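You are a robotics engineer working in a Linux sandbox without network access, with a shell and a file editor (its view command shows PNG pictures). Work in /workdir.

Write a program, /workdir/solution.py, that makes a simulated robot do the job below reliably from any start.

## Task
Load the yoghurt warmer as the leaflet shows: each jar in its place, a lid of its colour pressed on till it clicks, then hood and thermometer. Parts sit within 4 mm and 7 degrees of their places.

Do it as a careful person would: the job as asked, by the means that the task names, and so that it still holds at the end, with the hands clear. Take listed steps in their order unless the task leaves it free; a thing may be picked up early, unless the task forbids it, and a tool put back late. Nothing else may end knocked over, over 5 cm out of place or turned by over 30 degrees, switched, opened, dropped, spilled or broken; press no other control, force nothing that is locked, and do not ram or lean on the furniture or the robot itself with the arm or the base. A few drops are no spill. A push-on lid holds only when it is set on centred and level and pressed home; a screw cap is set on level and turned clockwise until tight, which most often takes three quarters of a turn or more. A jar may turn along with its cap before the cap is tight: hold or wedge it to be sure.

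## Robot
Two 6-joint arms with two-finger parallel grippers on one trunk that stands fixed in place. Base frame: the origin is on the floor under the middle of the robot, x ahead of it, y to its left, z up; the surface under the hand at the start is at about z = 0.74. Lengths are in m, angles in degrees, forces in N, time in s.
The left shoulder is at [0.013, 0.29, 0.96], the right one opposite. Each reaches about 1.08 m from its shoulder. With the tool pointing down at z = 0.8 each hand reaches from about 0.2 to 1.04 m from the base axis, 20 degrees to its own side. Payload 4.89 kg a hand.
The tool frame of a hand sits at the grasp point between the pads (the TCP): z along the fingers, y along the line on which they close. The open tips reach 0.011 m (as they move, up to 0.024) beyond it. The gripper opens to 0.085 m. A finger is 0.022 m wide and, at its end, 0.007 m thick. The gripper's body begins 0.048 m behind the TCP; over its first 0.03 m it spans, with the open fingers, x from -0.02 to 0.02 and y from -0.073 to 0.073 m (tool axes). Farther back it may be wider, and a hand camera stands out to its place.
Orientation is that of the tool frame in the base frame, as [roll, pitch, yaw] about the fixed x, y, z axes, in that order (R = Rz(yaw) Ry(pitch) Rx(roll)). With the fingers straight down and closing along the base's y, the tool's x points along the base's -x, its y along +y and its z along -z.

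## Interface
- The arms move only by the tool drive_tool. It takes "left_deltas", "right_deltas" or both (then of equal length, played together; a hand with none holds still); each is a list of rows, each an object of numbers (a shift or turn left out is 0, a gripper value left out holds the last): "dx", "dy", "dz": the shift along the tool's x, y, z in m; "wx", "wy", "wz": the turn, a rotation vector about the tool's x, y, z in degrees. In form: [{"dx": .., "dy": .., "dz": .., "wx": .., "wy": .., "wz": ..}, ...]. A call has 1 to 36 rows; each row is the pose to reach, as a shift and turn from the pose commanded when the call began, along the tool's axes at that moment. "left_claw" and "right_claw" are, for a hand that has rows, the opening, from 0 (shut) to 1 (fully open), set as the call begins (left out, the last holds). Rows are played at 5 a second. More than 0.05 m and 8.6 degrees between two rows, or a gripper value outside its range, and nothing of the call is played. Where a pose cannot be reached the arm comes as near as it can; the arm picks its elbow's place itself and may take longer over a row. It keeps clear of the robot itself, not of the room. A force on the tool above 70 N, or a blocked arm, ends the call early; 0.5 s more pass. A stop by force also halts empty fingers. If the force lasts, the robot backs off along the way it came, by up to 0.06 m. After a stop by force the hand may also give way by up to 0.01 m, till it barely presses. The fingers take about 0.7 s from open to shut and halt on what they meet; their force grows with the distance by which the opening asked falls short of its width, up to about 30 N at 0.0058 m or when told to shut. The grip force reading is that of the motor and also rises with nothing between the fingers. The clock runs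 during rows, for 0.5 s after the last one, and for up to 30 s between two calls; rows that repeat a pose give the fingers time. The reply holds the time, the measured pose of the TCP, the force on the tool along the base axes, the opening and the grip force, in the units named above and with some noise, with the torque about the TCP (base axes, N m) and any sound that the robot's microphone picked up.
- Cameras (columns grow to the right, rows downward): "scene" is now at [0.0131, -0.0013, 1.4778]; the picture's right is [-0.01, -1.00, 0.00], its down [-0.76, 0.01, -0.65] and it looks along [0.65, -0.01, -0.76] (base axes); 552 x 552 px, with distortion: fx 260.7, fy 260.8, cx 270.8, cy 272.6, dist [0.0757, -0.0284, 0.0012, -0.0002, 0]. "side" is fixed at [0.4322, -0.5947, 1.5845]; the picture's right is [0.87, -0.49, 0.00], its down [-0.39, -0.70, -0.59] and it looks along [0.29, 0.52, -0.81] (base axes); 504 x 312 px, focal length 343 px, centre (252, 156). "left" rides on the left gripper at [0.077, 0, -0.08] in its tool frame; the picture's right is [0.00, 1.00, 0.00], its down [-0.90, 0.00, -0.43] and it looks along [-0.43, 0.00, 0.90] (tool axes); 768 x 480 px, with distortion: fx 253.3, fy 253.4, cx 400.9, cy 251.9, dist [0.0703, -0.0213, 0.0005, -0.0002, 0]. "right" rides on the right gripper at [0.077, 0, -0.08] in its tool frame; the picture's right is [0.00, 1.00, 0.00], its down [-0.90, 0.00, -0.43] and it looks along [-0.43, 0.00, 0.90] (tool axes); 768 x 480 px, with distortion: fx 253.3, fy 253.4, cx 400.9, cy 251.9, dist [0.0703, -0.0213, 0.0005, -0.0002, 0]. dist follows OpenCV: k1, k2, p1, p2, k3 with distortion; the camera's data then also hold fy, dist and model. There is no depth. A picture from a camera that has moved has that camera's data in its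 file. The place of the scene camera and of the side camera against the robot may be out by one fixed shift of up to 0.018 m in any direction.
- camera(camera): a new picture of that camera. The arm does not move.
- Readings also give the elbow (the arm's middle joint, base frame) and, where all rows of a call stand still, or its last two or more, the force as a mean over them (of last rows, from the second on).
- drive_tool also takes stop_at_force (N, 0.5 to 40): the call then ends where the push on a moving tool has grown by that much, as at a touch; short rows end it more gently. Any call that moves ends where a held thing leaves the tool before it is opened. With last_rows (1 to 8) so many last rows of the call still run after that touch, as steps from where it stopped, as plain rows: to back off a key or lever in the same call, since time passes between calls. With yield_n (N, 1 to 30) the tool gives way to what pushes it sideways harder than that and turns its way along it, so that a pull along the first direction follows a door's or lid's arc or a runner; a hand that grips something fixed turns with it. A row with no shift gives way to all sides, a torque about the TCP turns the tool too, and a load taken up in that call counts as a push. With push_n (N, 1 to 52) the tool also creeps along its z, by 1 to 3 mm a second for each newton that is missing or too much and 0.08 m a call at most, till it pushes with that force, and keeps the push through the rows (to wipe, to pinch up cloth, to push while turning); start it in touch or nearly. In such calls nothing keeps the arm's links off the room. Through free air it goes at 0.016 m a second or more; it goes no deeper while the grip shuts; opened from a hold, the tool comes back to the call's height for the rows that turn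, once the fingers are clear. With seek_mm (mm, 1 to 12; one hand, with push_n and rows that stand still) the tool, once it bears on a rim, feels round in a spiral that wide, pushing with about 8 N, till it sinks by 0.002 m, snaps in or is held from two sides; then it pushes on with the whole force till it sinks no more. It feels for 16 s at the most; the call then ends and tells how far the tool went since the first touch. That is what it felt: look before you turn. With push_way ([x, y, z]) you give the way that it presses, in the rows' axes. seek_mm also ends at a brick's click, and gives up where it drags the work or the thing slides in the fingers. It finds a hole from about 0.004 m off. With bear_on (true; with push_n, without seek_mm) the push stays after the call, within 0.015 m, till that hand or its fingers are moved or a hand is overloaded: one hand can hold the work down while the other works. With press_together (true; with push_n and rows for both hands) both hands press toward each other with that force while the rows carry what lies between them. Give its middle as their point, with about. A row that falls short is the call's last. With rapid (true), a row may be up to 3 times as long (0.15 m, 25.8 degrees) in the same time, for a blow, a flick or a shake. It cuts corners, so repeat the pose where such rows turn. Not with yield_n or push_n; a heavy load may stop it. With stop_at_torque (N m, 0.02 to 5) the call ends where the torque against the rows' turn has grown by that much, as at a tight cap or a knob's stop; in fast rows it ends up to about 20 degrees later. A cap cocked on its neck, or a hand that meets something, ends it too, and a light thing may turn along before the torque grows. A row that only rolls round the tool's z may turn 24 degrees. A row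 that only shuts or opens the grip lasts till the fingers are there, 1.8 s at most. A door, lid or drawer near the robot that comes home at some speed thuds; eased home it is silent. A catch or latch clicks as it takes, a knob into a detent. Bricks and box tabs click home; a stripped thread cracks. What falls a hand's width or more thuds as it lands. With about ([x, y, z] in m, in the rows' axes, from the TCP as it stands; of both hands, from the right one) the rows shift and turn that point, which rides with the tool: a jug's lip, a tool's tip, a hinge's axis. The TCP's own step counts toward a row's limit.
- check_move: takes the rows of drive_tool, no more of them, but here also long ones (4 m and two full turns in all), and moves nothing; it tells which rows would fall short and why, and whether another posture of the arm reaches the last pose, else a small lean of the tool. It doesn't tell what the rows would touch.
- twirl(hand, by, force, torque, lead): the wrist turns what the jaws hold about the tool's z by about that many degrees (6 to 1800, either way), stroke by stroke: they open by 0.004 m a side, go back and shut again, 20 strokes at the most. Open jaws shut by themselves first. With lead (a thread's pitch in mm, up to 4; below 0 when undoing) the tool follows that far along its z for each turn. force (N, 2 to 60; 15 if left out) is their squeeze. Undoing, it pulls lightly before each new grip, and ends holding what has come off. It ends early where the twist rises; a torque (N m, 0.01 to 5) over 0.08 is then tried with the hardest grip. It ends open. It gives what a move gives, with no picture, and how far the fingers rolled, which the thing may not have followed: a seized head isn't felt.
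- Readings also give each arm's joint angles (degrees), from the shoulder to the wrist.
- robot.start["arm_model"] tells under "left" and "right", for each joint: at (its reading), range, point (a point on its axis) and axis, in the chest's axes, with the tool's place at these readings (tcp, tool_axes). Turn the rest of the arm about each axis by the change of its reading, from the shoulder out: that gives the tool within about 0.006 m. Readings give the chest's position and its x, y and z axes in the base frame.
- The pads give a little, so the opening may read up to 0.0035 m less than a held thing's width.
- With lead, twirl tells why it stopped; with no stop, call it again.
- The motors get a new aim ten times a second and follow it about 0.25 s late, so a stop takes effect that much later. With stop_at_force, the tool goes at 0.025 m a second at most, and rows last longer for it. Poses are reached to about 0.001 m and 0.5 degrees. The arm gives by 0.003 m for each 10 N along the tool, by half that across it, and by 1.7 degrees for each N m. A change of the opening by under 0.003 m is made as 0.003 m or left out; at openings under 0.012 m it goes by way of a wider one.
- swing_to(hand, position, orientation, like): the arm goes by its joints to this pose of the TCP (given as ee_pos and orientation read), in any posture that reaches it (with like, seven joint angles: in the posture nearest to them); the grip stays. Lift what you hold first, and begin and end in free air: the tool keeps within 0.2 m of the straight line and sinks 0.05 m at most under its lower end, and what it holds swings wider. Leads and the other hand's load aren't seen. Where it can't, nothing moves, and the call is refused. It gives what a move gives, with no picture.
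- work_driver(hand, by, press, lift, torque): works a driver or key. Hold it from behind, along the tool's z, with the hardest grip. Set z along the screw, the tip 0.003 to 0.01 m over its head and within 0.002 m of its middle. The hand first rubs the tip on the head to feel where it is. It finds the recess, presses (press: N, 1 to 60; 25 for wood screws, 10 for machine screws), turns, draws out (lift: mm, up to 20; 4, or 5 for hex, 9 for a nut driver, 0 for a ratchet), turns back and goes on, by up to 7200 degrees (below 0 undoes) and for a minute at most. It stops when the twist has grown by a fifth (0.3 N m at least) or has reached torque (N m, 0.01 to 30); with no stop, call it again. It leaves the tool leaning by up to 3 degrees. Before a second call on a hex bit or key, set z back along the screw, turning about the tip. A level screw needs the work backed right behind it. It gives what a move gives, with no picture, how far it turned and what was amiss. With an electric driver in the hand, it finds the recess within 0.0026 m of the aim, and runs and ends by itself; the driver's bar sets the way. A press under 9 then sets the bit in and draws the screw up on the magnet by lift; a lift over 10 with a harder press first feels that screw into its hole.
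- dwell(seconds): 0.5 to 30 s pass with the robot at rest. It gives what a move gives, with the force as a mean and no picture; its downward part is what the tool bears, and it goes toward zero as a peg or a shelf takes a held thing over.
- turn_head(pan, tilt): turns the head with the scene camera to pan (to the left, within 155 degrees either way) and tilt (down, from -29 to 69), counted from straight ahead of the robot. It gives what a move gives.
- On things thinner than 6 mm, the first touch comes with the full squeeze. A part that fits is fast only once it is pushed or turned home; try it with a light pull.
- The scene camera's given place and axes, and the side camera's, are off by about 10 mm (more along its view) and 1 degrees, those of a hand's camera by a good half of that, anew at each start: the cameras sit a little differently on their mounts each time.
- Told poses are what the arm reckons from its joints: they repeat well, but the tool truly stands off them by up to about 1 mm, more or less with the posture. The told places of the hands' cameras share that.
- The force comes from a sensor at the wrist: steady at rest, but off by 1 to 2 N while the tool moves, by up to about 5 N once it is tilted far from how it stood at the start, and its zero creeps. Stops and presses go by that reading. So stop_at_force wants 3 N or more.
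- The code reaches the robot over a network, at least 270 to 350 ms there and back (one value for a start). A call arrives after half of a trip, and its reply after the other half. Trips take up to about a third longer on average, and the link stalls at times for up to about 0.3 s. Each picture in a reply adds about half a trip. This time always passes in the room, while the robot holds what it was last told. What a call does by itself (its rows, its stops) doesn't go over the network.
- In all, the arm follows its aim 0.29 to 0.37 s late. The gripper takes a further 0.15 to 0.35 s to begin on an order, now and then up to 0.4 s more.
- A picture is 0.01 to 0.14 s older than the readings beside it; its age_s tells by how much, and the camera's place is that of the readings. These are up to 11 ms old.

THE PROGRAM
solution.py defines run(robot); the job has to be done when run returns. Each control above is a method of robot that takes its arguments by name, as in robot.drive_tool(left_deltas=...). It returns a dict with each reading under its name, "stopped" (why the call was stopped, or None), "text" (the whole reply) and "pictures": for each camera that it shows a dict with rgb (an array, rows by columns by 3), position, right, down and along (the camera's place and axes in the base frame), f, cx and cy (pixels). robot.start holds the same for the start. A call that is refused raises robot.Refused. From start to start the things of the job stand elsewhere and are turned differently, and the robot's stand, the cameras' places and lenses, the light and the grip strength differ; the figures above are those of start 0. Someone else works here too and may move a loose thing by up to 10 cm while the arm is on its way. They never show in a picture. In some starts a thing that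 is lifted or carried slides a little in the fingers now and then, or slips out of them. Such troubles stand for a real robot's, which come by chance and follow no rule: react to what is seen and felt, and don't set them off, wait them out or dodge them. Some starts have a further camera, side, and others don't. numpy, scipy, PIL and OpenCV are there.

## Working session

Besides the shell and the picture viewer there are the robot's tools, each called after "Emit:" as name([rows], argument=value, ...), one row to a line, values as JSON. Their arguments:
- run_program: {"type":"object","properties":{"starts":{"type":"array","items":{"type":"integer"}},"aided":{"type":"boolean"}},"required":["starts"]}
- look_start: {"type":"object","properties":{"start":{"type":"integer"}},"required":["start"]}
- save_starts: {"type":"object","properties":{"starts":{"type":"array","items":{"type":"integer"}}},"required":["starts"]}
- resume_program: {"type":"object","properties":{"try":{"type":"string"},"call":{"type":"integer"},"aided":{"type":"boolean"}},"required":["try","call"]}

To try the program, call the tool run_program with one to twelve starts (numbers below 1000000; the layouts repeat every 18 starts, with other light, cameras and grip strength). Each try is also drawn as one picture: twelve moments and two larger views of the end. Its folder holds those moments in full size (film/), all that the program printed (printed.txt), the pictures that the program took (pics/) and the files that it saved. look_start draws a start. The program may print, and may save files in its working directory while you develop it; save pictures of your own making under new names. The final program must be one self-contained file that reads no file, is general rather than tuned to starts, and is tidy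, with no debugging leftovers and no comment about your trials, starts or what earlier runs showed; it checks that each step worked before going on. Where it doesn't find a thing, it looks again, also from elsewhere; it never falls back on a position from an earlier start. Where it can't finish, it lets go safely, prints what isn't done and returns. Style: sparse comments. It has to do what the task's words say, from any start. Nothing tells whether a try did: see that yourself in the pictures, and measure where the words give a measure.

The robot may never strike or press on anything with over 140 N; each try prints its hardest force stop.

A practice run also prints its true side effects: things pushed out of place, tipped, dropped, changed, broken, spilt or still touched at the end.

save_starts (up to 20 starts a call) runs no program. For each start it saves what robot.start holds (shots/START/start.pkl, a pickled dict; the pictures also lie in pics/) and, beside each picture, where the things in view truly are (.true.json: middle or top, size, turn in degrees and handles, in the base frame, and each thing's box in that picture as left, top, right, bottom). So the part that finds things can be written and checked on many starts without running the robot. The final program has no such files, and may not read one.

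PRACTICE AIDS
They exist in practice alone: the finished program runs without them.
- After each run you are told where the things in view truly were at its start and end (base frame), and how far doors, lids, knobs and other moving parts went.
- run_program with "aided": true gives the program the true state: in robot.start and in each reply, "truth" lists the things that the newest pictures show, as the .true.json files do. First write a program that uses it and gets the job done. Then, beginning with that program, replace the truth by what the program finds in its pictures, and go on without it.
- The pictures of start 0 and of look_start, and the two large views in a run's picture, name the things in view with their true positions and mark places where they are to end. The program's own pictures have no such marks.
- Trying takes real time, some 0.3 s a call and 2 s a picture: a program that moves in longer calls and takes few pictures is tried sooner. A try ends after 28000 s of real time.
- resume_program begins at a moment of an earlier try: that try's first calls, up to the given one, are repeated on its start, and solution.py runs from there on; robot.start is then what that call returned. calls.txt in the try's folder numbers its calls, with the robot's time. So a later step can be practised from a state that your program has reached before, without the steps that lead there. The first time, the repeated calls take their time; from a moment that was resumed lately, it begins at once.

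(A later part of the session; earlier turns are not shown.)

Emit:
run_program(starts=[0,1,2,3], aided=true)

```text
start 0: the program ran to its end; ended at 2426 s after 1001 calls; force stops 0; side effects: none; picture: runs/021_start0/film.png
truly, at the start (base frame, m): yoghurt warmer middle [0.749, 0.014, 0.765], turned -3.0 degrees; jar rack middle [0.839, 0.419, 0.769], turned -179.0 degrees; plain yoghurt jar middle [0.971, -0.198, 0.769], turned 114.0 degrees; plain yoghurt jar middle [0.664, -0.272, 0.769], turned 151.0 degrees; pandan yoghurt jar middle [0.659, -0.437, 0.769], turned -24.0 degrees; pandan yoghurt jar middle [0.754, 0.169, 0.769], turned 2.0 degrees; taro yoghurt jar middle [0.887, -0.306, 0.769], turned -162.0 degrees; taro yoghurt jar middle [0.783, -0.254, 0.769], turned 163.0 degrees; warmer hood middle [0.608, 0.332, 0.771], turned -90.0 degrees; dial thermometer middle [0.641, -0.138, 0.758], turned -28.0 degrees; jar lid middle [0.55, -0.077, 0.746], turned -88.0 degrees; jar lid middle [0.839, -0.399, 0.746], turned -132.0 degrees; jar lid middle [0.727, -0.131, 0.746], turned 29.0 degrees; jar lid middle [0.549, -0.238, 0.746], turned -95.0 degrees; jar lid middle [0.817, -0.153, 0.746], turned 36.0 degrees; jar lid middle [0.726, -0.355, 0.746], turned 166.0 degrees
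truly, at the end (base frame, m): yoghurt warmer middle [0.749, 0.014, 0.765], turned -3.0 degrees; jar rack middle [0.75, 0.014, 0.779], turned 177.0 degrees; plain yoghurt jar middle [0.678, -0.019, 0.779], turned 110.0 degrees; plain yoghurt jar middle [0.68, 0.054, 0.779], turned 177.0 degrees; pandan yoghurt jar middle [0.748, -0.023, 0.779], turned 38.0 degrees; pandan yoghurt jar middle [0.751, 0.049, 0.779], turned -31.0 degrees; taro yoghurt jar middle [0.821, -0.028, 0.779], turned -131.0 degrees; taro yoghurt jar middle [0.824, 0.046, 0.779], turned -77.0 degrees; warmer hood middle [0.749, 0.014, 0.815], turned 177.0 degrees; dial thermometer middle [0.749, 0.013, 0.824], turned 83.0 degrees; jar lid middle [0.68, 0.054, 0.805], turned -91.0 degrees; jar lid middle [0.678, -0.019, 0.805], turned -120.0 degrees; jar lid middle [0.748, -0.023, 0.805], turned 3.0 degrees; jar lid middle [0.751, 0.049, 0.805], turned -92.0 degrees; jar lid middle [0.824, 0.046, 0.805], turned 17.0 degrees; jar lid middle [0.821, -0.028, 0.805], turned 178.0 degrees
Setback: the rack does not sit in its place.
Setback: the purple jar slipped out of the fingers.
Setback: the purple jar slipped out of the fingers.
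Setback: the hood slipped out of the fingers.
Setback: the thermometer slipped out of the fingers.
Setback: no thermometer is in sight.
The warmer is loaded.

start 1: the program ran to its end; ended at 1297 s after 562 calls; force stops 0; side effects: none; picture: runs/021_start1/film.png
truly, at the start (base frame, m): yoghurt warmer middle [0.662, 0.182, 0.765], turned -90.0 degrees; jar rack middle [0.71, 0.463, 0.769], turned -90.0 degrees; plain yoghurt jar middle [0.574, -0.294, 0.769], turned 135.0 degrees; plain yoghurt jar middle [0.577, -0.017, 0.769], turned -95.0 degrees; pandan yoghurt jar middle [0.662, -0.12, 0.769], turned -174.0 degrees; pandan yoghurt jar middle [0.697, -0.005, 0.769], turned 166.0 degrees; taro yoghurt jar middle [0.661, -0.274, 0.769], turned 82.0 degrees; taro yoghurt jar middle [0.907, -0.166, 0.769], turned 53.0 degrees; warmer hood middle [0.516, 0.473, 0.771], turned 101.0 degrees; dial thermometer middle [0.434, 0.185, 0.758], turned -24.0 degrees; jar lid middle [0.814, -0.099, 0.746], turned 29.0 degrees; jar lid middle [0.573, -0.142, 0.746], turned -110.0 degrees; jar lid middle [0.498, 0.051, 0.746], turned -24.0 degrees; jar lid middle [0.489, -0.29, 0.746], turned -95.0 degrees; jar lid middle [0.468, -0.07, 0.746], turned -54.0 degrees; jar lid middle [0.486, -0.179, 0.746], turned -25.0 degrees
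truly, at the end (base frame, m): yoghurt warmer middle [0.592, 0.211, 0.765], turned -91.0 degrees; jar rack middle [0.592, 0.21, 0.779], turned -92.0 degrees; plain yoghurt jar middle [0.558, 0.284, 0.779], turned 164.0 degrees; plain yoghurt jar middle [0.631, 0.281, 0.779], turned -111.0 degrees; pandan yoghurt jar middle [0.555, 0.212, 0.779], turned -161.0 degrees; pandan yoghurt jar middle [0.63, 0.21, 0.779], turned 165.0 degrees; taro yoghurt jar middle [0.628, 0.138, 0.779], turned 111.0 degrees; taro yoghurt jar middle [0.555, 0.139, 0.779], turned -141.0 degrees; warmer hood middle [0.591, 0.21, 0.815], turned 89.0 degrees; dial thermometer middle [0.591, 0.21, 0.824], turned -118.0 degrees; jar lid middle [0.558, 0.284, 0.805], turned 41.0 degrees; jar lid middle [0.631, 0.281, 0.805], turned -95.0 degrees; jar lid middle [0.555, 0.212, 0.805], turned 35.0 degrees; jar lid middle [0.63, 0.21, 0.805], turned -81.0 degrees; jar lid middle [0.628, 0.138, 0.805], turned -42.0 degrees; jar lid middle [0.555, 0.139, 0.805], turned -11.0 degrees
Setback: the purple jar slipped out of the fingers.
Setback: the thermometer slipped out of the fingers.
The warmer is loaded.

start 2: the program ran to its end; ended at 1323 s after 502 calls; force stops 0; side effects: none; picture: runs/021_start2/film.png
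truly, at the start (base frame, m): yoghurt warmer middle [0.715, 0.13, 0.765], turned -79.0 degrees; jar rack middle [0.756, 0.4, 0.769], turned -89.0 degrees; plain yoghurt jar middle [0.613, -0.289, 0.769], turned -33.0 degrees; plain yoghurt jar middle [0.712, -0.076, 0.769], turned -118.0 degrees; pandan yoghurt jar middle [0.969, -0.07, 0.769], turned 2.0 degrees; pandan yoghurt jar middle [0.852, -0.076, 0.769], turned -159.0 degrees; taro yoghurt jar middle [0.956, -0.239, 0.769], turned 117.0 degrees; taro yoghurt jar middle [0.803, -0.209, 0.769], turned -1.0 degrees; warmer hood middle [0.566, 0.433, 0.771], turned -98.0 degrees; dial thermometer middle [0.537, 0.257, 0.758], turned -179.0 degrees; jar lid middle [0.524, 0.034, 0.746], turned 133.0 degrees; jar lid middle [0.769, -0.296, 0.746], turned -90.0 degrees; jar lid middle [0.513, -0.056, 0.746], turned 34.0 degrees; jar lid middle [0.585, -0.373, 0.746], turned 99.0 degrees; jar lid middle [0.514, -0.189, 0.746], turned 21.0 degrees; jar lid middle [0.656, -0.178, 0.746], turned -94.0 degrees
truly, at the end (base frame, m): yoghurt warmer middle [0.715, 0.13, 0.765], turned -79.0 degrees; jar rack middle [0.714, 0.131, 0.779], turned -79.0 degrees; plain yoghurt jar middle [0.613, -0.289, 0.769], turned -33.0 degrees; plain yoghurt jar middle [0.769, 0.065, 0.787], turned -104.0 degrees; pandan yoghurt jar middle [0.969, -0.07, 0.769], turned 2.0 degrees; pandan yoghurt jar middle [0.75, 0.138, 0.779], turned 134.0 degrees; taro yoghurt jar middle [0.956, -0.239, 0.769], turned 117.0 degrees; taro yoghurt jar middle [0.803, -0.209, 0.769], turned -1.0 degrees; warmer hood middle [0.566, 0.433, 0.771], turned -98.0 degrees; dial thermometer middle [0.537, 0.257, 0.758], turned -179.0 degrees; jar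 lid middle [0.524, 0.034, 0.746], turned 133.0 degrees; jar lid middle [0.769, -0.296, 0.746], turned -90.0 degrees; jar lid middle [0.513, -0.056, 0.746], turned 34.0 degrees; jar lid middle [0.585, -0.373, 0.746], turned 99.0 degrees; jar lid middle [0.514, -0.189, 0.746], turned 21.0 degrees; jar lid middle [0.656, -0.178, 0.746], turned -94.0 degrees
Setback: the green jar slipped out of the fingers.
Setback: the white jar slipped out of the fingers.
Setback: no hand can take the white jar.
Setback: no hand can take the white jar.
Setback: no hand can take the white jar.
Setback: no hand can take the white jar.
Setback: no hand can take the white jar.
Not fitted: hood, white lid, green lid, purple lid, white lid, green lid, purple lid, white jar, green jar, purple jar, white jar, purple jar, thermometer.

start 3: the program ran to its end; ended at 1142 s after 483 calls; force stops 0; side effects: none; picture: runs/021_start3/film.png
truly, at the start (base frame, m): yoghurt warmer middle [0.742, 0.283, 0.765], turned 89.0 degrees; jar rack middle [0.828, 0.587, 0.769], turned -95.0 degrees; plain yoghurt jar middle [0.843, -0.078, 0.769], turned -125.0 degrees; plain yoghurt jar middle [0.716, 0.042, 0.769], turned -15.0 degrees; pandan yoghurt jar middle [0.81, -0.199, 0.769], turned -25.0 degrees; pandan yoghurt jar middle [0.631, 0.089, 0.769], turned 82.0 degrees; taro yoghurt jar middle [0.609, -0.155, 0.769], turned 118.0 degrees; taro yoghurt jar middle [0.742, -0.048, 0.769], turned -55.0 degrees; warmer hood middle [0.63, 0.542, 0.771], turned -88.0 degrees; dial thermometer middle [0.844, 0.024, 0.758], turned 8.0 degrees; jar lid middle [0.542, 0.033, 0.746], turned -102.0 degrees; jar lid middle [0.72, -0.136, 0.746], turned 56.0 degrees; jar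 lid middle [0.624, -0.036, 0.746], turned 82.0 degrees; jar lid middle [0.547, -0.06, 0.746], turned 88.0 degrees; jar lid middle [0.56, 0.17, 0.746], turned 19.0 degrees; jar lid middle [0.985, -0.068, 0.746], turned 129.0 degrees
truly, at the end (base frame, m): yoghurt warmer middle [0.735, 0.281, 0.765], turned 86.0 degrees; jar rack middle [0.736, 0.282, 0.779], turned -94.0 degrees; plain yoghurt jar middle [0.843, -0.078, 0.769], turned -125.0 degrees; plain yoghurt jar middle [0.716, 0.042, 0.769], turned -15.0 degrees; pandan yoghurt jar middle [0.81, -0.199, 0.769], turned -25.0 degrees; pandan yoghurt jar middle [0.692, 0.212, 0.784], turned 105.0 degrees; taro yoghurt jar middle [0.609, -0.155, 0.769], turned 118.0 degrees; taro yoghurt jar middle [0.742, -0.048, 0.769], turned -55.0 degrees; warmer hood middle [0.63, 0.542, 0.771], turned -88.0 degrees; dial thermometer middle [0.844, 0.024, 0.758], turned 8.0 degrees; jar lid middle [0.542, 0.033, 0.746], turned -102.0 degrees; jar lid middle [0.72, -0.136, 0.746], turned 56.0 degrees; jar lid middle [0.624, -0.036, 0.746], turned 82.0 degrees; jar lid middle [0.547, -0.06, 0.746], turned 88.0 degrees; jar lid middle [0.56, 0.17, 0.746], turned 19.0 degrees; jar lid middle [0.985, -0.068, 0.746], turned 129.0 degrees
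Setback: the rack slipped out of the fingers.
Setback: the green jar slipped out of the fingers.
Setback: something is in the way of the green jar.
Setback: something is in the way of the green jar.
Setback: no hand can take the green jar.
Setback: something is in the way of the green jar.
Setback: something is in the way of the green jar.
Not fitted: hood, white lid, green lid, purple lid, white lid, green lid, purple lid, white jar, green jar, purple jar, white jar, green jar, purple jar, thermometer.
```

```bash
cd /workdir && ls && cat build.sh inj.sh lg.sh && wc -l s1_vision.py s2_arm.py s3_job.py
```

```text
ba.py
base.py
build.sh
cal1.npy
core.py
dev.py
devsol.py
ds.py
dump.py
dump.txt
e1.py
e2.py
e3.py
e4.py
ed.py
inj.sh
inject.py
lay.py
lg.sh
m2.py
m3.py
meas.py
mont.py
off.py
old
pics
pv.py
reach.py
resume.py
rp.py
runs
s1_vision.py
s2_arm.py
s3_job.py
seg.sh
shots
slips.py
sn1.py
sn2.py
sn3.py
sn4.py
sn4a.py
solution.py
st.py
start0
state.py
t1.py
t10.py
t11.py
t12.py
t13.py
t14.py
t15.py
t16.py
t17.py
t18.py
t19.py
t2.py
t20.py
t21.py
t22.py
t23.py
t24.py
t25.py
t3.py
t4.py
t5.py
t6.py
t7.py
t8.py
t9.py
tum.py
v
#!/bin/bash
cd /workdir; cat s1_vision.py s2_arm.py s3_job.py > core.py
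if [ "$1" = final ]; then cp core.py solution.py; else (cat core.py; sed "s/MAXMISHAPS/${1:-3}/" dev.py) > solution.py; cp solution.py devsol.py; fi
OMP_NUM_THREADS=1 python -c "import solution"
#!/bin/bash
cd /workdir; ./build.sh 14; echo "ODDS=dict($1);MOST=${2:-4}" >> solution.py; cat inject.py >> solution.py
#!/bin/bash
# lg.sh START [from-pattern] : compact log
d=$(ls -d /workdir/runs/*_start$1 | tail -1)
sed -n "/${2:-ADVANCE}/,\$p" $d/log.txt | grep -v '~' | grep -v "_claw': [01]\.[1-9]\|_claw': 1.0\|ADVANCE" | sed 's/  */ /g; s/ None//; s/ cpu.*//' | cut -c1-220
  589 s1_vision.py
  310 s2_arm.py
  632 s3_job.py
 1531 total
```

```bash
cd /workdir && cat s2_arm.py
```

```text
# ---------------------------------------------------------------- parts

DOWN = np.diag([-1.0, 1.0, -1.0])
CAMERA = np.array([0.077, 0.0, -0.08])
FULL_OPENING = 0.0853


def hand_axes(yaw, tilt=0):
    return turn("yz", [-tilt, yaw]) @ DOWN


class Solid:
    """An upright box or cylinder, for keeping clear and for masking."""

    def __init__(self, half, low, high, frame=Frame([0, 0, 0])):
        self.frame = frame @ Frame(UP * (low + high) / 2)
        self.radius = half if np.isscalar(half) else 0
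        self.half = np.r_[np.broadcast_to(half, 2) - self.radius, (high - low) / 2]
        if self.radius:
            points = [ring(half, s * self.half[2], None, count=16).points for s in (-1, 1)]
        else:
            points = [lattice(*[np.linspace(-1, 1, 5)] * 2, [-1, 1]) * self.half]
        self.points = self.frame(np.concatenate(points))

    def distance(self, points):
        outside = np.maximum(abs(self.frame.inverse()(points)) - self.half, 0)
        return np.hypot(np.maximum(length(outside[:, :2]) - self.radius, 0), outside[:, 2])


Grip = namedtuple("Grip", "tool width anchor")


def grips(anchor, depth, width, yaws=range(0, 360, 15), tilts=(0, 12, 22, 32, 42, -22, -42)):
    """Tool poses that hold a part at `anchor`, with the fingertips `depth` below it."""
    found = []
    for yaw, tilt in product(yaws, tilts):
        axes = hand_axes(yaw, tilt)
        dip = depth * abs(axes[2, 2]) + 0.011 * abs(axes[2, 0]) - depth
        origin = anchor - axes[:, 2] * (tip_reach(width) - depth) + UP * dip
        found.append(Grip(Frame(origin, axes), width, anchor))
    return found


def regrips(stance, found):
    """Grips laid out for a part in that stance, in the part's own frame."""
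    back = stance.inverse()
    return [Grip(back @ grip.tool, grip.width, back(grip.anchor)) for grip in found]


def on_side(radius, top):
    return Frame([-top / 2, 0, radius], turn("y", 90))


def round_grips(height, depth, radius, top):
    """Grips across a round part that stands upright, lies on its side or stands on its head."""
    anchor, width, tilts = UP * height, 2 * radius, range(-42, 43, 14)
    return (grips(anchor, depth, width)
            + regrips(on_side(radius, top), grips(UP * radius, 0.014, width, (0, 180), tilts))
            + regrips(Frame(UP * top, DOWN), grips(anchor, depth, width, (0, 180), tilts)))


@dataclass(eq=False)
class Kind:
    name: str
    shape: list
    solids: list
    least: float            # the sweep score from which it counts as seen
    yaws: range = range(1)  # the turns that look different
    coarse: list = None
    in_hand: list = None
    hue: str = None
    creases: list = None
    grips: list = None
    rest: float = 0.0       # height of its origin when it lies on the table
    rest_lean: float = 0.0  # how far the z axis of its creases then leans
    on_side: Frame = None
    steepest: float = 25.0  # how far the hand may lean while fitting it
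    wide: bool = False


POSTS = [(-POST_OFFSET, 0, 0), (POST_OFFSET, 0, 0)]
LEAFLET_KIND = Kind(
    "leaflet", LEAFLET,
    [Solid((LEAFLET_SLANT / 2, LEAFLET_HALF + 5 * MM), -0.01, 0.004,
           PAGE @ Frame([LEAFLET_SLANT / 2, 0, 0])),
     Solid((0.08, LEAFLET_HALF), 0, 0.008, Frame([0.08, 0, 0]))],
    0.3, range(-40, 41))
WARMER_KIND = Kind(
    "warmer", WARMER,
    [Solid(half, 0, WARMER_TOP, Frame(np.multiply(middle, s))) for s in (-1, 1)
     for half, middle in (((0.004, 0.083), (0.114, 0, 0)), ((0.118, 0.004), (0, 0.079, 0)))]
    + [Solid((0.118, 0.083), 0, WARMER_FLOOR)],
    0.18, range(0, 180, 2))
BLOCK_KIND = Kind("block", BLOCK, [Solid((0.026, 0.029), 0, BLOCK_TOP)], 0.4, range(0, 180, 6))
RACK_KIND = Kind(
    "rack", RACK,
    [Solid((0.1085, 0.0735), 0, RACK_PLATE)] + [Solid(0.008, 0, POST_TOP, Frame(p)) for p in POSTS],
    0.4, range(0, 180, 3), steepest=35, wide=True, hue="blue", creases=[blade(RACK[0])],
    grips=[g for p in POSTS for g in grips(p + UP * 0.045, 0.02, 0.015)])
HOOD_KIND = Kind(
    "hood", HOOD, [Solid((0.114, 0.079), 0, HOOD_TOP), Solid(0.014, HOOD_TOP, KNOB_TOP)],
    0.28, range(0, 180, 2), steepest=35, wide=True, grips=grips(UP * 0.058, 0.016, 0.028),
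    hue="teal", creases=[drum(13.4 * MM, HOOD_TOP, KNOB_TOP, border("teal")), blade(HOOD[0])])
LID_KINDS = {c: Kind(
    c + " lid", LID[c], [Solid(LID_RADIUS, 0, LID_TOP)], 0.5, in_hand=LID_SIDE[c], hue=c,
    creases=[drum(26.5 * MM, 0, LID_TOP, border(hue)), blade(ring(-22.5 * MM, 0, brighter), -UP)],
    on_side=on_side(LID_RADIUS, LID_TOP),
    grips=(round_grips(0.012, 0.01, LID_RADIUS, LID_TOP)
           + regrips(on_side(LID_RADIUS, LID_TOP), grips(UP * 0.048, 0.009, LID_TOP, (90, 270)))))
    for c, hue in HUES.items()}
JAR_KINDS = {c: Kind(
    c + " jar", RIM[c], [Solid(JAR_RADIUS, 0, JAR_TOP)], 0.45, coarse=JAR[c], hue=c,
    creases=[drum(22.6 * MM, MM, 46 * MM, border(hue), 2.5 * MM), blade(RIM[c][0])],
    on_side=on_side(JAR_RADIUS, JAR_TOP), grips=round_grips(0.042, 0.014, JAR_RADIUS, JAR_TOP))
    for c, hue in HUES.items()}
THERMOMETER_KIND = Kind(
    "thermometer", [STEM, DIAL_SIDES],
    [Solid(radius, -DIAL_HALF, end, Frame([0, 0, 0], turn("y", 90)))
     for radius, end in ((DIAL_RADIUS, DIAL_HALF), (2.5 * MM, STEM_END))],
    0.2, range(0, 360, 4), [STEM, DIAL_GLINT, DIAL_SHADOW], rest=DIAL_RADIUS, rest_lean=90,
    steepest=50,
    creases=[drum(DIAL_RADIUS, -DIAL_HALF, DIAL_HALF, border("grey")),
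             drum(0, DIAL_HALF, STEM_END, streak, 4 * MM)],
    grips=(grips(np.zeros(3), 0.013, 0.036, (180,), (-45,))
           + grips(np.zeros(3), 0.013, 0.036, (0, 180), (0, 15, -15, 30, -30))
           + [grip for aside in (0, -0.009, 0.009) for grip in
              grips(np.array([0, aside, 0.014]), 0.009, 0.015, (90, 270), (0, 15, -15, 30, -30))]
           + regrips(Frame([0, 0, 0], turn("y", -90)),
                     grips(UP * DIAL_HALF, 0.0105, 0.036, (0, 180), (42, -42)))))


class Thing:
    """A thing on the table or, once it is fitted, riding on its host."""

    def __init__(self, kind):
        self.kind, self.host, self.local = kind, None, None
        self.points = np.concatenate([solid.points for solid in kind.solids])

    @property
    def pose(self):
        return self.host.pose @ self.local if self.host else self.local

    @pose.setter
    def pose(self, pose):
        self.local = self.host.pose.inverse() @ pose if self.host else pose

    @property
    def upset(self):
        return self.pose.axes[2, 2] < np.cos(np.radians(4))

    @property
    def middle(self):
        return self.kind.creases[0].points.mean(axis=0)

    def move_to(self, host, pose):
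        self.host = host
        self.pose = pose

    def distance(self, points):
        local = self.pose.inverse()(points)
        return np.min([solid.distance(local) for solid in self.kind.solids], axis=0)


# ---------------------------------------------------------------- arms

class Mishap(Exception):
    """A step did not go as expected."""


@lru_cache(maxsize=64)
def hand_points(opening):
    half, tip = opening / 2, tip_reach(opening)
    parts = [lattice([-0.011, 0, 0.011], [half, half + 0.007 + up / 8], [tip - up])
             for up in np.linspace(0, 0.036, 5)]
    parts += [lattice([-0.017, 0, 0.017], half + np.linspace(0, 0.026, 3), [tip - 0.041]),
              lattice([-0.02, 0.02], np.linspace(0.008, 0.073, 5), [-0.048]),
              lattice(np.linspace(-0.056, 0.1, 8), [0.015, 0.045], [-0.08, -0.12])]
    return np.concatenate([part * [1, mirror, 1] for part in parts for mirror in (1, -1)])


class Arm:
    def __init__(self, robot, side):
        self.robot, self.side, self.sign = robot, side, 1 if side == "left" else -1
        self.shoulder = np.array([0.06, 0.42 * self.sign, 0.96])
        self.home = Frame([0.42, 0.62 * self.sign, 1.07], hand_axes(0))
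        self.mount, self.grey = np.zeros(6), None
        self.held, self.grip, self.clicked = None, None, False
        self.read(robot.start)
        self.aim, self.samples = self.pose, 1

    def read(self, reply):
        self.readings, self.pose = reply, tool_frame(reply, self.side)
        self.opening = reply[self.side + "_grip_width"]

    def ask(self, control, **arguments):
        try:
            reply = control(**arguments)
        except self.robot.Refused as refusal:
            raise Mishap(f"the robot refused a call ({refusal})") from refusal
        self.clicked |= "snap" in str(reply.get("heard"))
        return reply

    @property
    def parked(self):
        return length(self.pose.origin - self.home.origin) < 0.02

    def wrist(self, tool):
        """For a tool pose: the arm's heading, its stretch, the last joint's angle, wrist points."""
        x, _, z = tool.axes.T
        centre = tool.origin - 0.242 * z
        out = centre - self.shoulder
        heading = (np.arctan2(out[1], out[0])
                   + self.sign * np.arcsin(min(0.133 / length(out[:2]), 1)))
        left = np.array([-np.sin(heading), np.cos(heading), 0])
        axis = unit(np.cross(z, left))
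        bend = centre - 0.1 * axis
        forearm = bend + 0.133 * self.sign * left
        roll = np.degrees(np.arccos(np.clip(-x @ axis, -1, 1)))
        points = np.array([centre + 0.11 * z, centre + 0.05 * z, centre, bend, forearm])
        return np.degrees(heading), length(forearm - self.shoulder), roll, points

    def effort(self, tool):
        """How awkward a pose is; infinite out of reach."""
        if tool.axes[2, 2] > -0.5 or abs(tool.axes[2, 1]) > 0.4:
            return np.inf
        _, stretch, roll, _ = self.wrist(tool)
        if not 0.25 < stretch < 0.806 or roll > 155:
            return np.inf
        return tool.lean / 20 + (roll / 130) ** 2 + ramp(stretch, 0.77, 0.806) ** 2

    def path(self, start, goal, step):
        """Poses between two tool poses, turning the way that the last joint allows."""
        ends = []
        for tool in (start, goal):
            roll, pitch, yaw = Rotation.from_matrix(tool.axes @ DOWN).as_euler("xyz", degrees=True)
            heading = self.wrist(tool)[0]
            ends.append(np.r_[tool.origin, roll, pitch, heading + wrap(yaw - heading)])
        change = ends[1] - ends[0]
        count = int(max(length(change[:3]) / step, length(change[3:]) / 7)) + 1
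        return [Frame(p[:3], turn("xyz", p[3:]) @ DOWN) for p in np.linspace(*ends, count + 1)[1:]]

    def drive(self, poses, **options):
        steps = [self.aim.inverse() @ pose for pose in poses]
        rows = [dict(zip(("dx", "dy", "dz", "wx", "wy", "wz"), np.r_[s.origin, s.rotation].tolist()))
                for s in steps]
        reply = self.ask(self.robot.drive_tool, **{self.side + "_deltas": rows}, **options)
        self.read(reply)
        self.aim = Frame(poses[-1].origin, Rotation.from_matrix(poses[-1].axes).as_matrix())
        stopped = reply["stopped"] or ""
        if "as much as was asked" in stopped:
            self.aim.origin[2] = self.pose.origin[2]
        if ("push_n" in options or "measured" in stopped
                or length(self.aim.origin - self.pose.origin) > 3 * MM
                or length((self.aim.inverse() @ self.pose).rotation) > 2):
            self.aim, self.samples = self.pose, 0
        if self.held and (self.opening < self.grip.width - 8 * MM or "left the tool" in stopped):
            thing = self.release()
            thing.pose = None
            raise Mishap(f"the {thing.kind.name} slipped out of the fingers")
        return stopped

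    def follow(self, poses):
        """Free-air moves, which also refine the estimate of the commanded pose."""
        for i in range(0, len(poses), 22):
            batch = poses[i:i + 22]
            if self.drive(batch + batch[-1:]):
                return False
            self.samples += 1
            error, gain = self.aim.inverse() @ self.pose, max(1 / self.samples, 0.1)
            spin = Rotation.from_rotvec(error.rotation * gain, degrees=True).as_matrix()
            self.aim = self.aim @ Frame(error.origin * gain, spin)
        return length(self.pose.origin - poses[-1].origin) < 3 * MM

    def move(self, goal, step=0.025):
        for _ in range(3):
            if self.follow(self.path(self.aim, goal, step)):
                return
        raise Mishap(f"the {self.side} arm is held up")

    def lower(self, goal, force=5, step=5 * MM, beyond=0.0):
        """Goes down until it touches something; returns the height left to the goal."""
        poses = self.path(self.aim, goal.shifted(-UP * beyond), step)
        for i in range(0, len(poses), 36):
            if self.drive(poses[i:i + 36], stop_at_force=force):
                break
        return self.pose.origin[2] - goal.origin[2]

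    def feel(self, goal, force=5):
        return self.lower(goal, force, 2.5 * MM, 10 * MM)

    def jaws(self, opening):
        self.drive([self.aim] * 2, **{self.side + "_claw": float(ramp(opening, 0, FULL_OPENING))})

    def release(self):
        thing, self.held = self.held, None
        thing.move_to(None, thing.pose)
        return thing

    def picture(self):
        return {**self.readings, **self.ask(self.robot.camera, camera=self.side)}

    def view(self, reply=None):
        return View(reply or self.picture(), self.side, self.mount, self.grey)

    def body(self, tool, opening=None):
        """Points on the hand and on what it holds."""
        points = hand_points(round(opening or self.opening, 3))
        return tool(np.r_[points, self.held.local(self.held.points)] if self.held else points)
```

```bash
cd /workdir && sed -n 1,330p s3_job.py
```

```text
# ---------------------------------------------------------------- the table

AREA = (0.75, 0.08), (0.44, 0.7)  # middle and half size of what the arms can reach
SURVEY_HEIGHT = 1.06
SURVEY_STOPS = {  # x, y, yaw, tilt
    "left": [(0.5, 0.5, 0, 0), (0.7, 0.5, 30, 0), (0.88, 0.45, -20, 10),
             (0.86, 0.2, 20, 10), (0.7, 0.17, -30, 0), (0.5, 0.17, 0, 0)],
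    "right": [(0.5, -0.33, 0, 0), (0.7, -0.35, -30, 0), (0.88, -0.33, 20, 10),
              (0.84, -0.1, 0, 10), (0.68, -0.06, 30, 0), (0.5, -0.06, 0, 0)],
}
ALL_ROUND = [(0, 0, 0.2), (0, -0.11, 0.17), (-0.11, 0, 0.17), (0, 0.11, 0.17), (0.09, 0, 0.17)]


class Stuck(Exception):
    """The job cannot be carried on."""


class Table:
    """Knows where the things are, and moves the arms among them."""

    def __init__(self, robot):
        self.arms = [Arm(robot, side) for side in ("right", "left")]
        self.leaflet, self.warmer, self.block, self.rack, self.hood, self.thermometer = map(
            Thing, (LEAFLET_KIND, WARMER_KIND, BLOCK_KIND, RACK_KIND, HOOD_KIND, THERMOMETER_KIND))
        self.lids = [Thing(LID_KINDS[c]) for c in COLOURS * 2]
        self.jars = [Thing(JAR_KINDS[c]) for c in COLOURS * 2]
        self.things = [self.leaflet, self.warmer, self.block, self.rack, self.hood,
                       *self.lids, *self.jars, self.thermometer]
        self.outline, self.strains, self.fitted = None, {}, []
        self.wanted, self.doubtful = None, set()
        self.shifts = cycle((0, 0.04, -0.04))

    def standing(self, but=None):
        return [t for t in self.things if t.local and t is not but and t.host not in self.arms]

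    def gap(self, points, but=None, limit=0.1):
        """The least distance from these points to any standing thing."""
        low, high = points.min(axis=0) - limit, points.max(axis=0) + limit
        for thing in self.standing(but):
            corners = thing.pose(thing.points)
            if (corners.min(axis=0) < high).all() and (corners.max(axis=0) > low).all():
                limit = min(limit, thing.distance(points).min())
        return limit

    def room(self, arm, tool, points, but=None):
        wrist = arm.wrist(tool)[3]
        return min(self.gap(points, but, 0.025), self.gap(wrist, but, 0.085) - 0.06,
                   wrist[:, 2].min() - TABLE - 0.06)

    def headroom(self, points):
        """How far these points have to rise to pass over all but the leaflet."""
        tops = [t.pose(t.points)[:, 2].max() for t in self.standing(self.leaflet)]
        return max(max(tops + [TABLE + KNOB_TOP]) + 0.02 - points[:, 2].min(), 0)

    def hover(self, arm, tool):
        """The tool pose drawn up in the plane of the pads until hand and load are clear."""
        way = UP - tool.axes[:, 1] * tool.axes[2, 1]
        return tool.shifted(way / way[2] * self.headroom(arm.body(tool)))

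    def travel(self, arm, goal):
        for other in self.arms:
            if other is not arm and goal is not arm.home:
                self.park(other)
        routes = []
        for lift, back in sorted(product((0, 0.04, 0.1, 0.18), (0, 0.05, 0.12, 0.2)), key=sum):
            vias = [p.shifted([-back, 0, lift]) for p in (arm.aim, goal)] if lift or back else []
            stops = [arm.aim, *vias, goal]
            poses = [p for leg in zip(stops, stops[1:]) for p in arm.path(*leg, 0.02)]
            rooms = [self.room(arm, p, arm.body(p)) for p in [arm.aim] + poses]
            if all(arm.wrist(p)[1] < 0.812 for p in poses):
                routes.append((min(rooms), stops[1:]))
                if min(rooms) > min(0.014, rooms[0], rooms[-1]) - 2 * MM:
                    break
        room, stops = max(routes, key=lambda route: route[0], default=(0, []))
        if room <= 0:
            raise Mishap(f"the {arm.side} arm has no clear way")
        for stop in stops:
            arm.move(stop, 0.025 if arm.held else 0.045)

    def park(self, arm):
        if not arm.parked:
            self.travel(arm, arm.home)

    def look(self, arms, eye, target):
        """A view of the target from that place, or None where no hand can take it."""
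        options = []
        for arm, yaw, tilt in product(arms, range(0, 360, 20), (0, 15, 30)):
            axes = hand_axes(yaw, tilt)
            tool = Frame(eye - axes @ CAMERA, axes)
            x, y, _ = unit(target - eye) @ axes
            if -0.5 < x < 0.1 and abs(y) < 0.5 and arm.effort(tool) < np.inf:
                options.append((arm.effort(tool), arm, tool))
        for _, arm, tool in sorted(options, key=lambda option: option[0]):
            if self.room(arm, tool, arm.body(tool)) > 0.012:
                self.travel(arm, tool)
                return arm.view()
        return None

    def candidates(self, swept, thing, count=1):
        """The best poses of a sweep at places that no other thing takes up."""
        scores, places, yaws = swept
        middle = thing.points.mean(axis=0)[0] * 2 * (thing is self.thermometer)
        ahead = places + middle * np.c_[np.cos(np.radians(yaws)), np.sin(np.radians(yaws)), 0 * yaws]
        keep = np.flatnonzero(scores > thing.kind.least)
        for other, points in product(self.standing(thing), (places, ahead)):
            keep = keep[other.distance(points[keep] - UP * thing.kind.rest) > 0.012]
        if not len(keep):
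            return []
        found = peaks((scores[keep], places[keep], yaws[keep]), count, 0.06)
        return [pose for score, pose in found if score > 0]

    def examine_thermometer(self, pose, arms):
        """Its exact pose from close views in the plane of the dial, or None if it is not there."""
        kind = THERMOMETER_KIND
        views = [self.look(arms, pose([0.01, y, 0.17]), pose([0.025, 0, 0])) for y in (-0.04, 0.04)]
        views = [view for view in views if view]
        if not views:
            return None
        yaws, height = pose.yaw + np.arange(-20, 21, 1.0), pose.origin[2] - TABLE
        score, pose = peaks(sweep(views, kind.coarse, pose.xy, 0.03, yaws, height, MM))[0]
        found = fit(views, kind.shape, pose, reaches=(3, 2, 1.6))
        return found.pose if score > 0.45 and found.support > 0.5 else None

    def examine(self, thing, place):
        """The (score, pose) of a part that lies any way up near a place; no pose if it doesn't."""
        kind, arm = thing.kind, min(self.arms, key=lambda arm: length(arm.shoulder - place))
        views = list(filter(None, [self.look([arm], place + eye, place) for eye in ALL_ROUND]))
        turns = leanings(26, 13, range(0, 180, 9)) if kind.wide else leanings(180, 20)
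        score, pose = tumble(views, kind.creases, place, turns)
        former = thing.pose or pose
        if not kind.wide:
            pose = squared(pose, thing.middle, kind.rest_lean, former)
        elif pose.axes[:, 0] @ former.axes[:, 0] < 0:
            pose = pose @ Frame([0, 0, 0], turn("z", 180))
        height = pose(thing.points)[:, 2].min() - TABLE
        taken = self.gap(pose([thing.middle]) + UP * 5 * MM, thing) == 0
        if score < 0.45 or height < -8 * MM or taken:
            return 0, None
        return score, pose.shifted(-UP * height) if height < 3 * MM else pose

    def hints(self, views, thing):
        """Places where a part may have fallen, the likeliest first."""
        kind = thing.kind
        alike = [t for t in self.standing(thing) if t.kind in (kind, LID_KINDS.get(kind.hue))]
        views = [view.without([self.leaflet, *alike]) for view in views]
        if kind.hue:
            swept = blotches(views, kind.hue, *AREA, np.ptp(kind.creases[0].points[:, 1]))
        else:
            looks = (DIAL_FACE, [0], 2 * DIAL_HALF), (kind.coarse, kind.yaws, kind.rest)
            sweeps = [sweep(views, shape, *AREA, yaws, base + height, 2.4 * MM)
                      for shape, yaws, height in looks for base in (0, WARMER_LEDGE + HOOD_TOP)]
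            swept = map(np.concatenate, zip(*sweeps))
        return [pose.origin for _, pose in peaks(swept, 12, 0.05)
                if self.gap(pose([UP * 8 * MM]), thing) > 0]

    def rummage(self, views, thing):
        """Looks closely for a part that may have fallen."""
        places = ([thing.pose(thing.middle)] if thing.pose else []) + self.hints(views, thing)
        findings = [(0, None)]
        for place in places[:5]:
            if findings[-1][0] < 0.55:
                findings.append(self.examine(thing, place))
        thing.pose = max(findings, key=lambda finding: finding[0])[1]

    def spot(self, views, things, slack=0):
        sweeps = {}
        for thing in things:
            thing.pose = None
        for thing in things:
            kind = thing.kind
            if kind not in sweeps:
                sweeps[kind] = sweep(views, kind.coarse or kind.shape, *AREA, kind.yaws, kind.rest,
                                     (2.4 + slack) * MM, slack)
            if thing is self.thermometer:
                poses = (self.examine_thermometer(pose, self.arms)
                         for pose in self.candidates(sweeps[kind], thing, 5))
            else:
                poses = self.candidates(sweeps[kind], thing)
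            thing.pose = next(filter(None, poses), None)

    def tour(self):
        """Views of the whole table from above for each arm, from other places each time."""
        views, shift = {}, next(self.shifts)
        for arm in self.arms:
            replies = []
            for x, y, yaw, tilt in SURVEY_STOPS[arm.side]:
                self.travel(arm, Frame([x - abs(shift), y + shift, SURVEY_HEIGHT],
                                       hand_axes(yaw, tilt)))
                if arm.opening < 0.08:
                    arm.jaws(FULL_OPENING)
                replies.append(arm.picture())
            if arm.grey is None:
                arm.grey = np.median([table_grey(r["pictures"][arm.side]) for r in replies], axis=0)
            views[arm] = [arm.view(reply) for reply in replies]
        return views

    def calibrate(self, views, things, reach):
        marks = [(t.kind.coarse, t.kind.shape, t.pose) for t in things if t.pose]
        for arm in self.arms:
            arm.mount = calibrate(views[arm], marks, arm.mount, reach)

    def first_survey(self):
        """Finds everything and calibrates the cameras; returns the leaflet's colours."""
        for arm in self.arms:
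            arm.move(Frame([*arm.aim.xy, SURVEY_HEIGHT], arm.aim.axes))
        views = self.tour()
        wide = sum(views.values(), [])
        vivid = [lid for lid in self.lids if lid.kind is not LID_KINDS["white"]]
        self.spot(wide, [self.leaflet] + vivid, slack=1)
        places = [lid.pose.xy for lid in vivid if lid.pose]
        if not places or not self.leaflet.pose:
            raise Mishap("the lids or the leaflet are not in sight")
        for arm in self.arms:
            base = arm.shoulder[:2]
            out = min(places, key=lambda xy: length(xy - [0.5, 0])) - base
            x, y = base + unit(out) * min(length(out), 0.8)
            x = min(x, self.leaflet.pose.origin[0] - 0.16)
            for yaw, height in ((-75, 0.12), (0, 0.14), (75, 0.12)):
                self.travel(arm, Frame([x, y, TABLE + height], hand_axes(yaw - 30 * arm.sign)))
                views[arm].append(arm.view())
        self.calibrate(views, vivid, 0.025)
        self.spot(wide, self.things[:-1])
        self.calibrate(views, self.lids + self.jars, 0.008)
        self.spot(wide, [self.thermometer])
        if not self.warmer.pose or not self.leaflet.pose:
            raise Mishap("the warmer or the leaflet is not in sight")
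        self.warmer.pose = face_panel(wide, self.warmer.pose)
        colours = read_plan(wide, self.leaflet.pose)
        if not colours:
            raise Mishap("the leaflet is unreadable")
        self.outline = cv2.convexHull(np.float32([t.pose.xy for t in self.standing()]))
        return colours

    def survey(self):
        """Finds all loose things anew."""
        views = sum(self.tour().values(), [])
        self.find_warmer(views, 0.2)
        loose = [thing for thing in self.things[2:] if not thing.host]
        self.spot(views, loose)
        self.doubtful.add(self.wanted)
        for thing in loose:
            if thing.kind in self.doubtful:
                self.rummage(views, thing)

    def refit(self, views, thing):
        found = fit(views, thing.kind.shape, thing.pose, (2, 2, 0, 0, 0, 1), (3, 2, 1.6))
        good = found.support > 0.4 and found.seen > (0.1 if thing.kind.wide else 0.4)
        if good:
            thing.pose = found.pose
        return good

    def find_warmer(self, views, reach=0.13):
        """Updates the warmer and the rack in it; tells whether it stood where it was expected."""
        closed = self.hood.host is self.warmer
        mark, shape, swing = (self.hood, KNOB, 0) if closed else (self.warmer, WARMER, 39)
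        filling = [t for t in self.standing() if t.host and t in self.jars + self.lids]
        views = views if closed else [view.without(filling) for view in views]
        old = mark.pose
        scores, places, yaws = sweep(views, shape, old.xy, reach,
                                     old.yaw + np.arange(-swing, swing + 1, 1.5),
                                     old.origin[2] - TABLE)
        scores[length(places - old.origin) < 0.005] *= 1.15
        found = fit(views, shape, peaks((scores, places, yaws))[0][1], (2, 2, 0, 0, 0, swing / 30))
        if found.support < 0.3:
            return False
        self.warmer.pose = found.pose @ old.inverse() @ self.warmer.pose
        if self.rack in self.fitted and not closed:
            self.refit(views, self.rack)
        return length(found.pose.xy - old.xy) < 0.008


# ---------------------------------------------------------------- the job

Plan = namedtuple("Plan", "cost arm thing grip start goal", defaults=[None] * 5)
NO_PLAN = Plan(np.inf)
Task = namedtuple("Task", "kind host seat depth")
STEM_DOWN = turn("y", 90)
NUDGES = [(0, 0, 0), (0, 1, 0), (0, -1, 0), (1, 0, 0), (-1, 0, 0), (0, 0, 1), (0, 0, -1),
          (1, 1, 0), (-1, -1, 0), (1, -1, 0), (-1, 1, 0)]


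class Job(Table):
    def strain(self, arm, thing, pose, grip):
        """The cost of holding a thing at a pose; infinite where the hand does not fit or reach."""
        tool = pose @ grip.tool
        key = arm, thing, *np.rint(tool(np.eye(3)) / MM).ravel()
        if key not in self.strains:
            cost = arm.effort(tool)
            if cost < np.inf:
                lift = max(self.headroom(pose(thing.points)), 0.05)
                cost = max(cost, arm.effort(tool.shifted(UP * lift)))
            if cost < np.inf:
                hand = tool(hand_points(grip.width + 6 * MM))
                room = self.room(arm, tool, hand, thing)
                cost += 0.012 / room if room > MM and hand[:, 2].min() > TABLE else np.inf
            self.strains[key] = cost
        return self.strains[key]

    def plan(self, thing, start, goals, steepest=90):
        """The easiest way to carry a thing to one of the goals in a single grip."""
        best = NO_PLAN
        picks = [(self.strain(arm, thing, start, grip) + 0.5 * arm.parked, arm, grip)
                 for arm in self.arms for grip in thing.kind.grips
                 if (goals[0] @ grip.tool).axes[2, 2] < -np.cos(np.radians(steepest))]
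        for cost, arm, grip in sorted(picks, key=lambda pick: pick[0]):
            if cost >= best.cost:
                break
            for goal in goals:
                twist = 3 - np.sum(start.axes * goal.axes)
                total = cost + self.strain(arm, thing, goal, grip) + twist / 8
                if total < best.cost:
                    best = Plan(total, arm, thing, grip, start, goal)
        return best

    def free_places(self, thing, yaws):
        """Poses on the bare table, the roomiest and handiest first."""
        places = []
        for x, y, yaw in lattice(np.arange(0.45, 1.0, 0.03), np.arange(-0.4, 0.6, 0.03), yaws):
            if cv2.pointPolygonTest(self.outline, (x, y), True) > -0.01:
                pose = flat((x, y), thing.kind.rest, yaw)
                gap = self.gap(pose(thing.points), thing, 0.07)
                far = max(length(pose.xy - arm.shoulder[:2]) for arm in self.arms)
                cost = 4 * max(far - 0.82, 0) + length(pose.xy - thing.pose.xy) - 6 * gap
                if gap > 0.012:
                    places.append((cost, pose))
        return [pose for _, pose in sorted(places, key=lambda place: place[0])]

    def stances(self, thing, place):
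```

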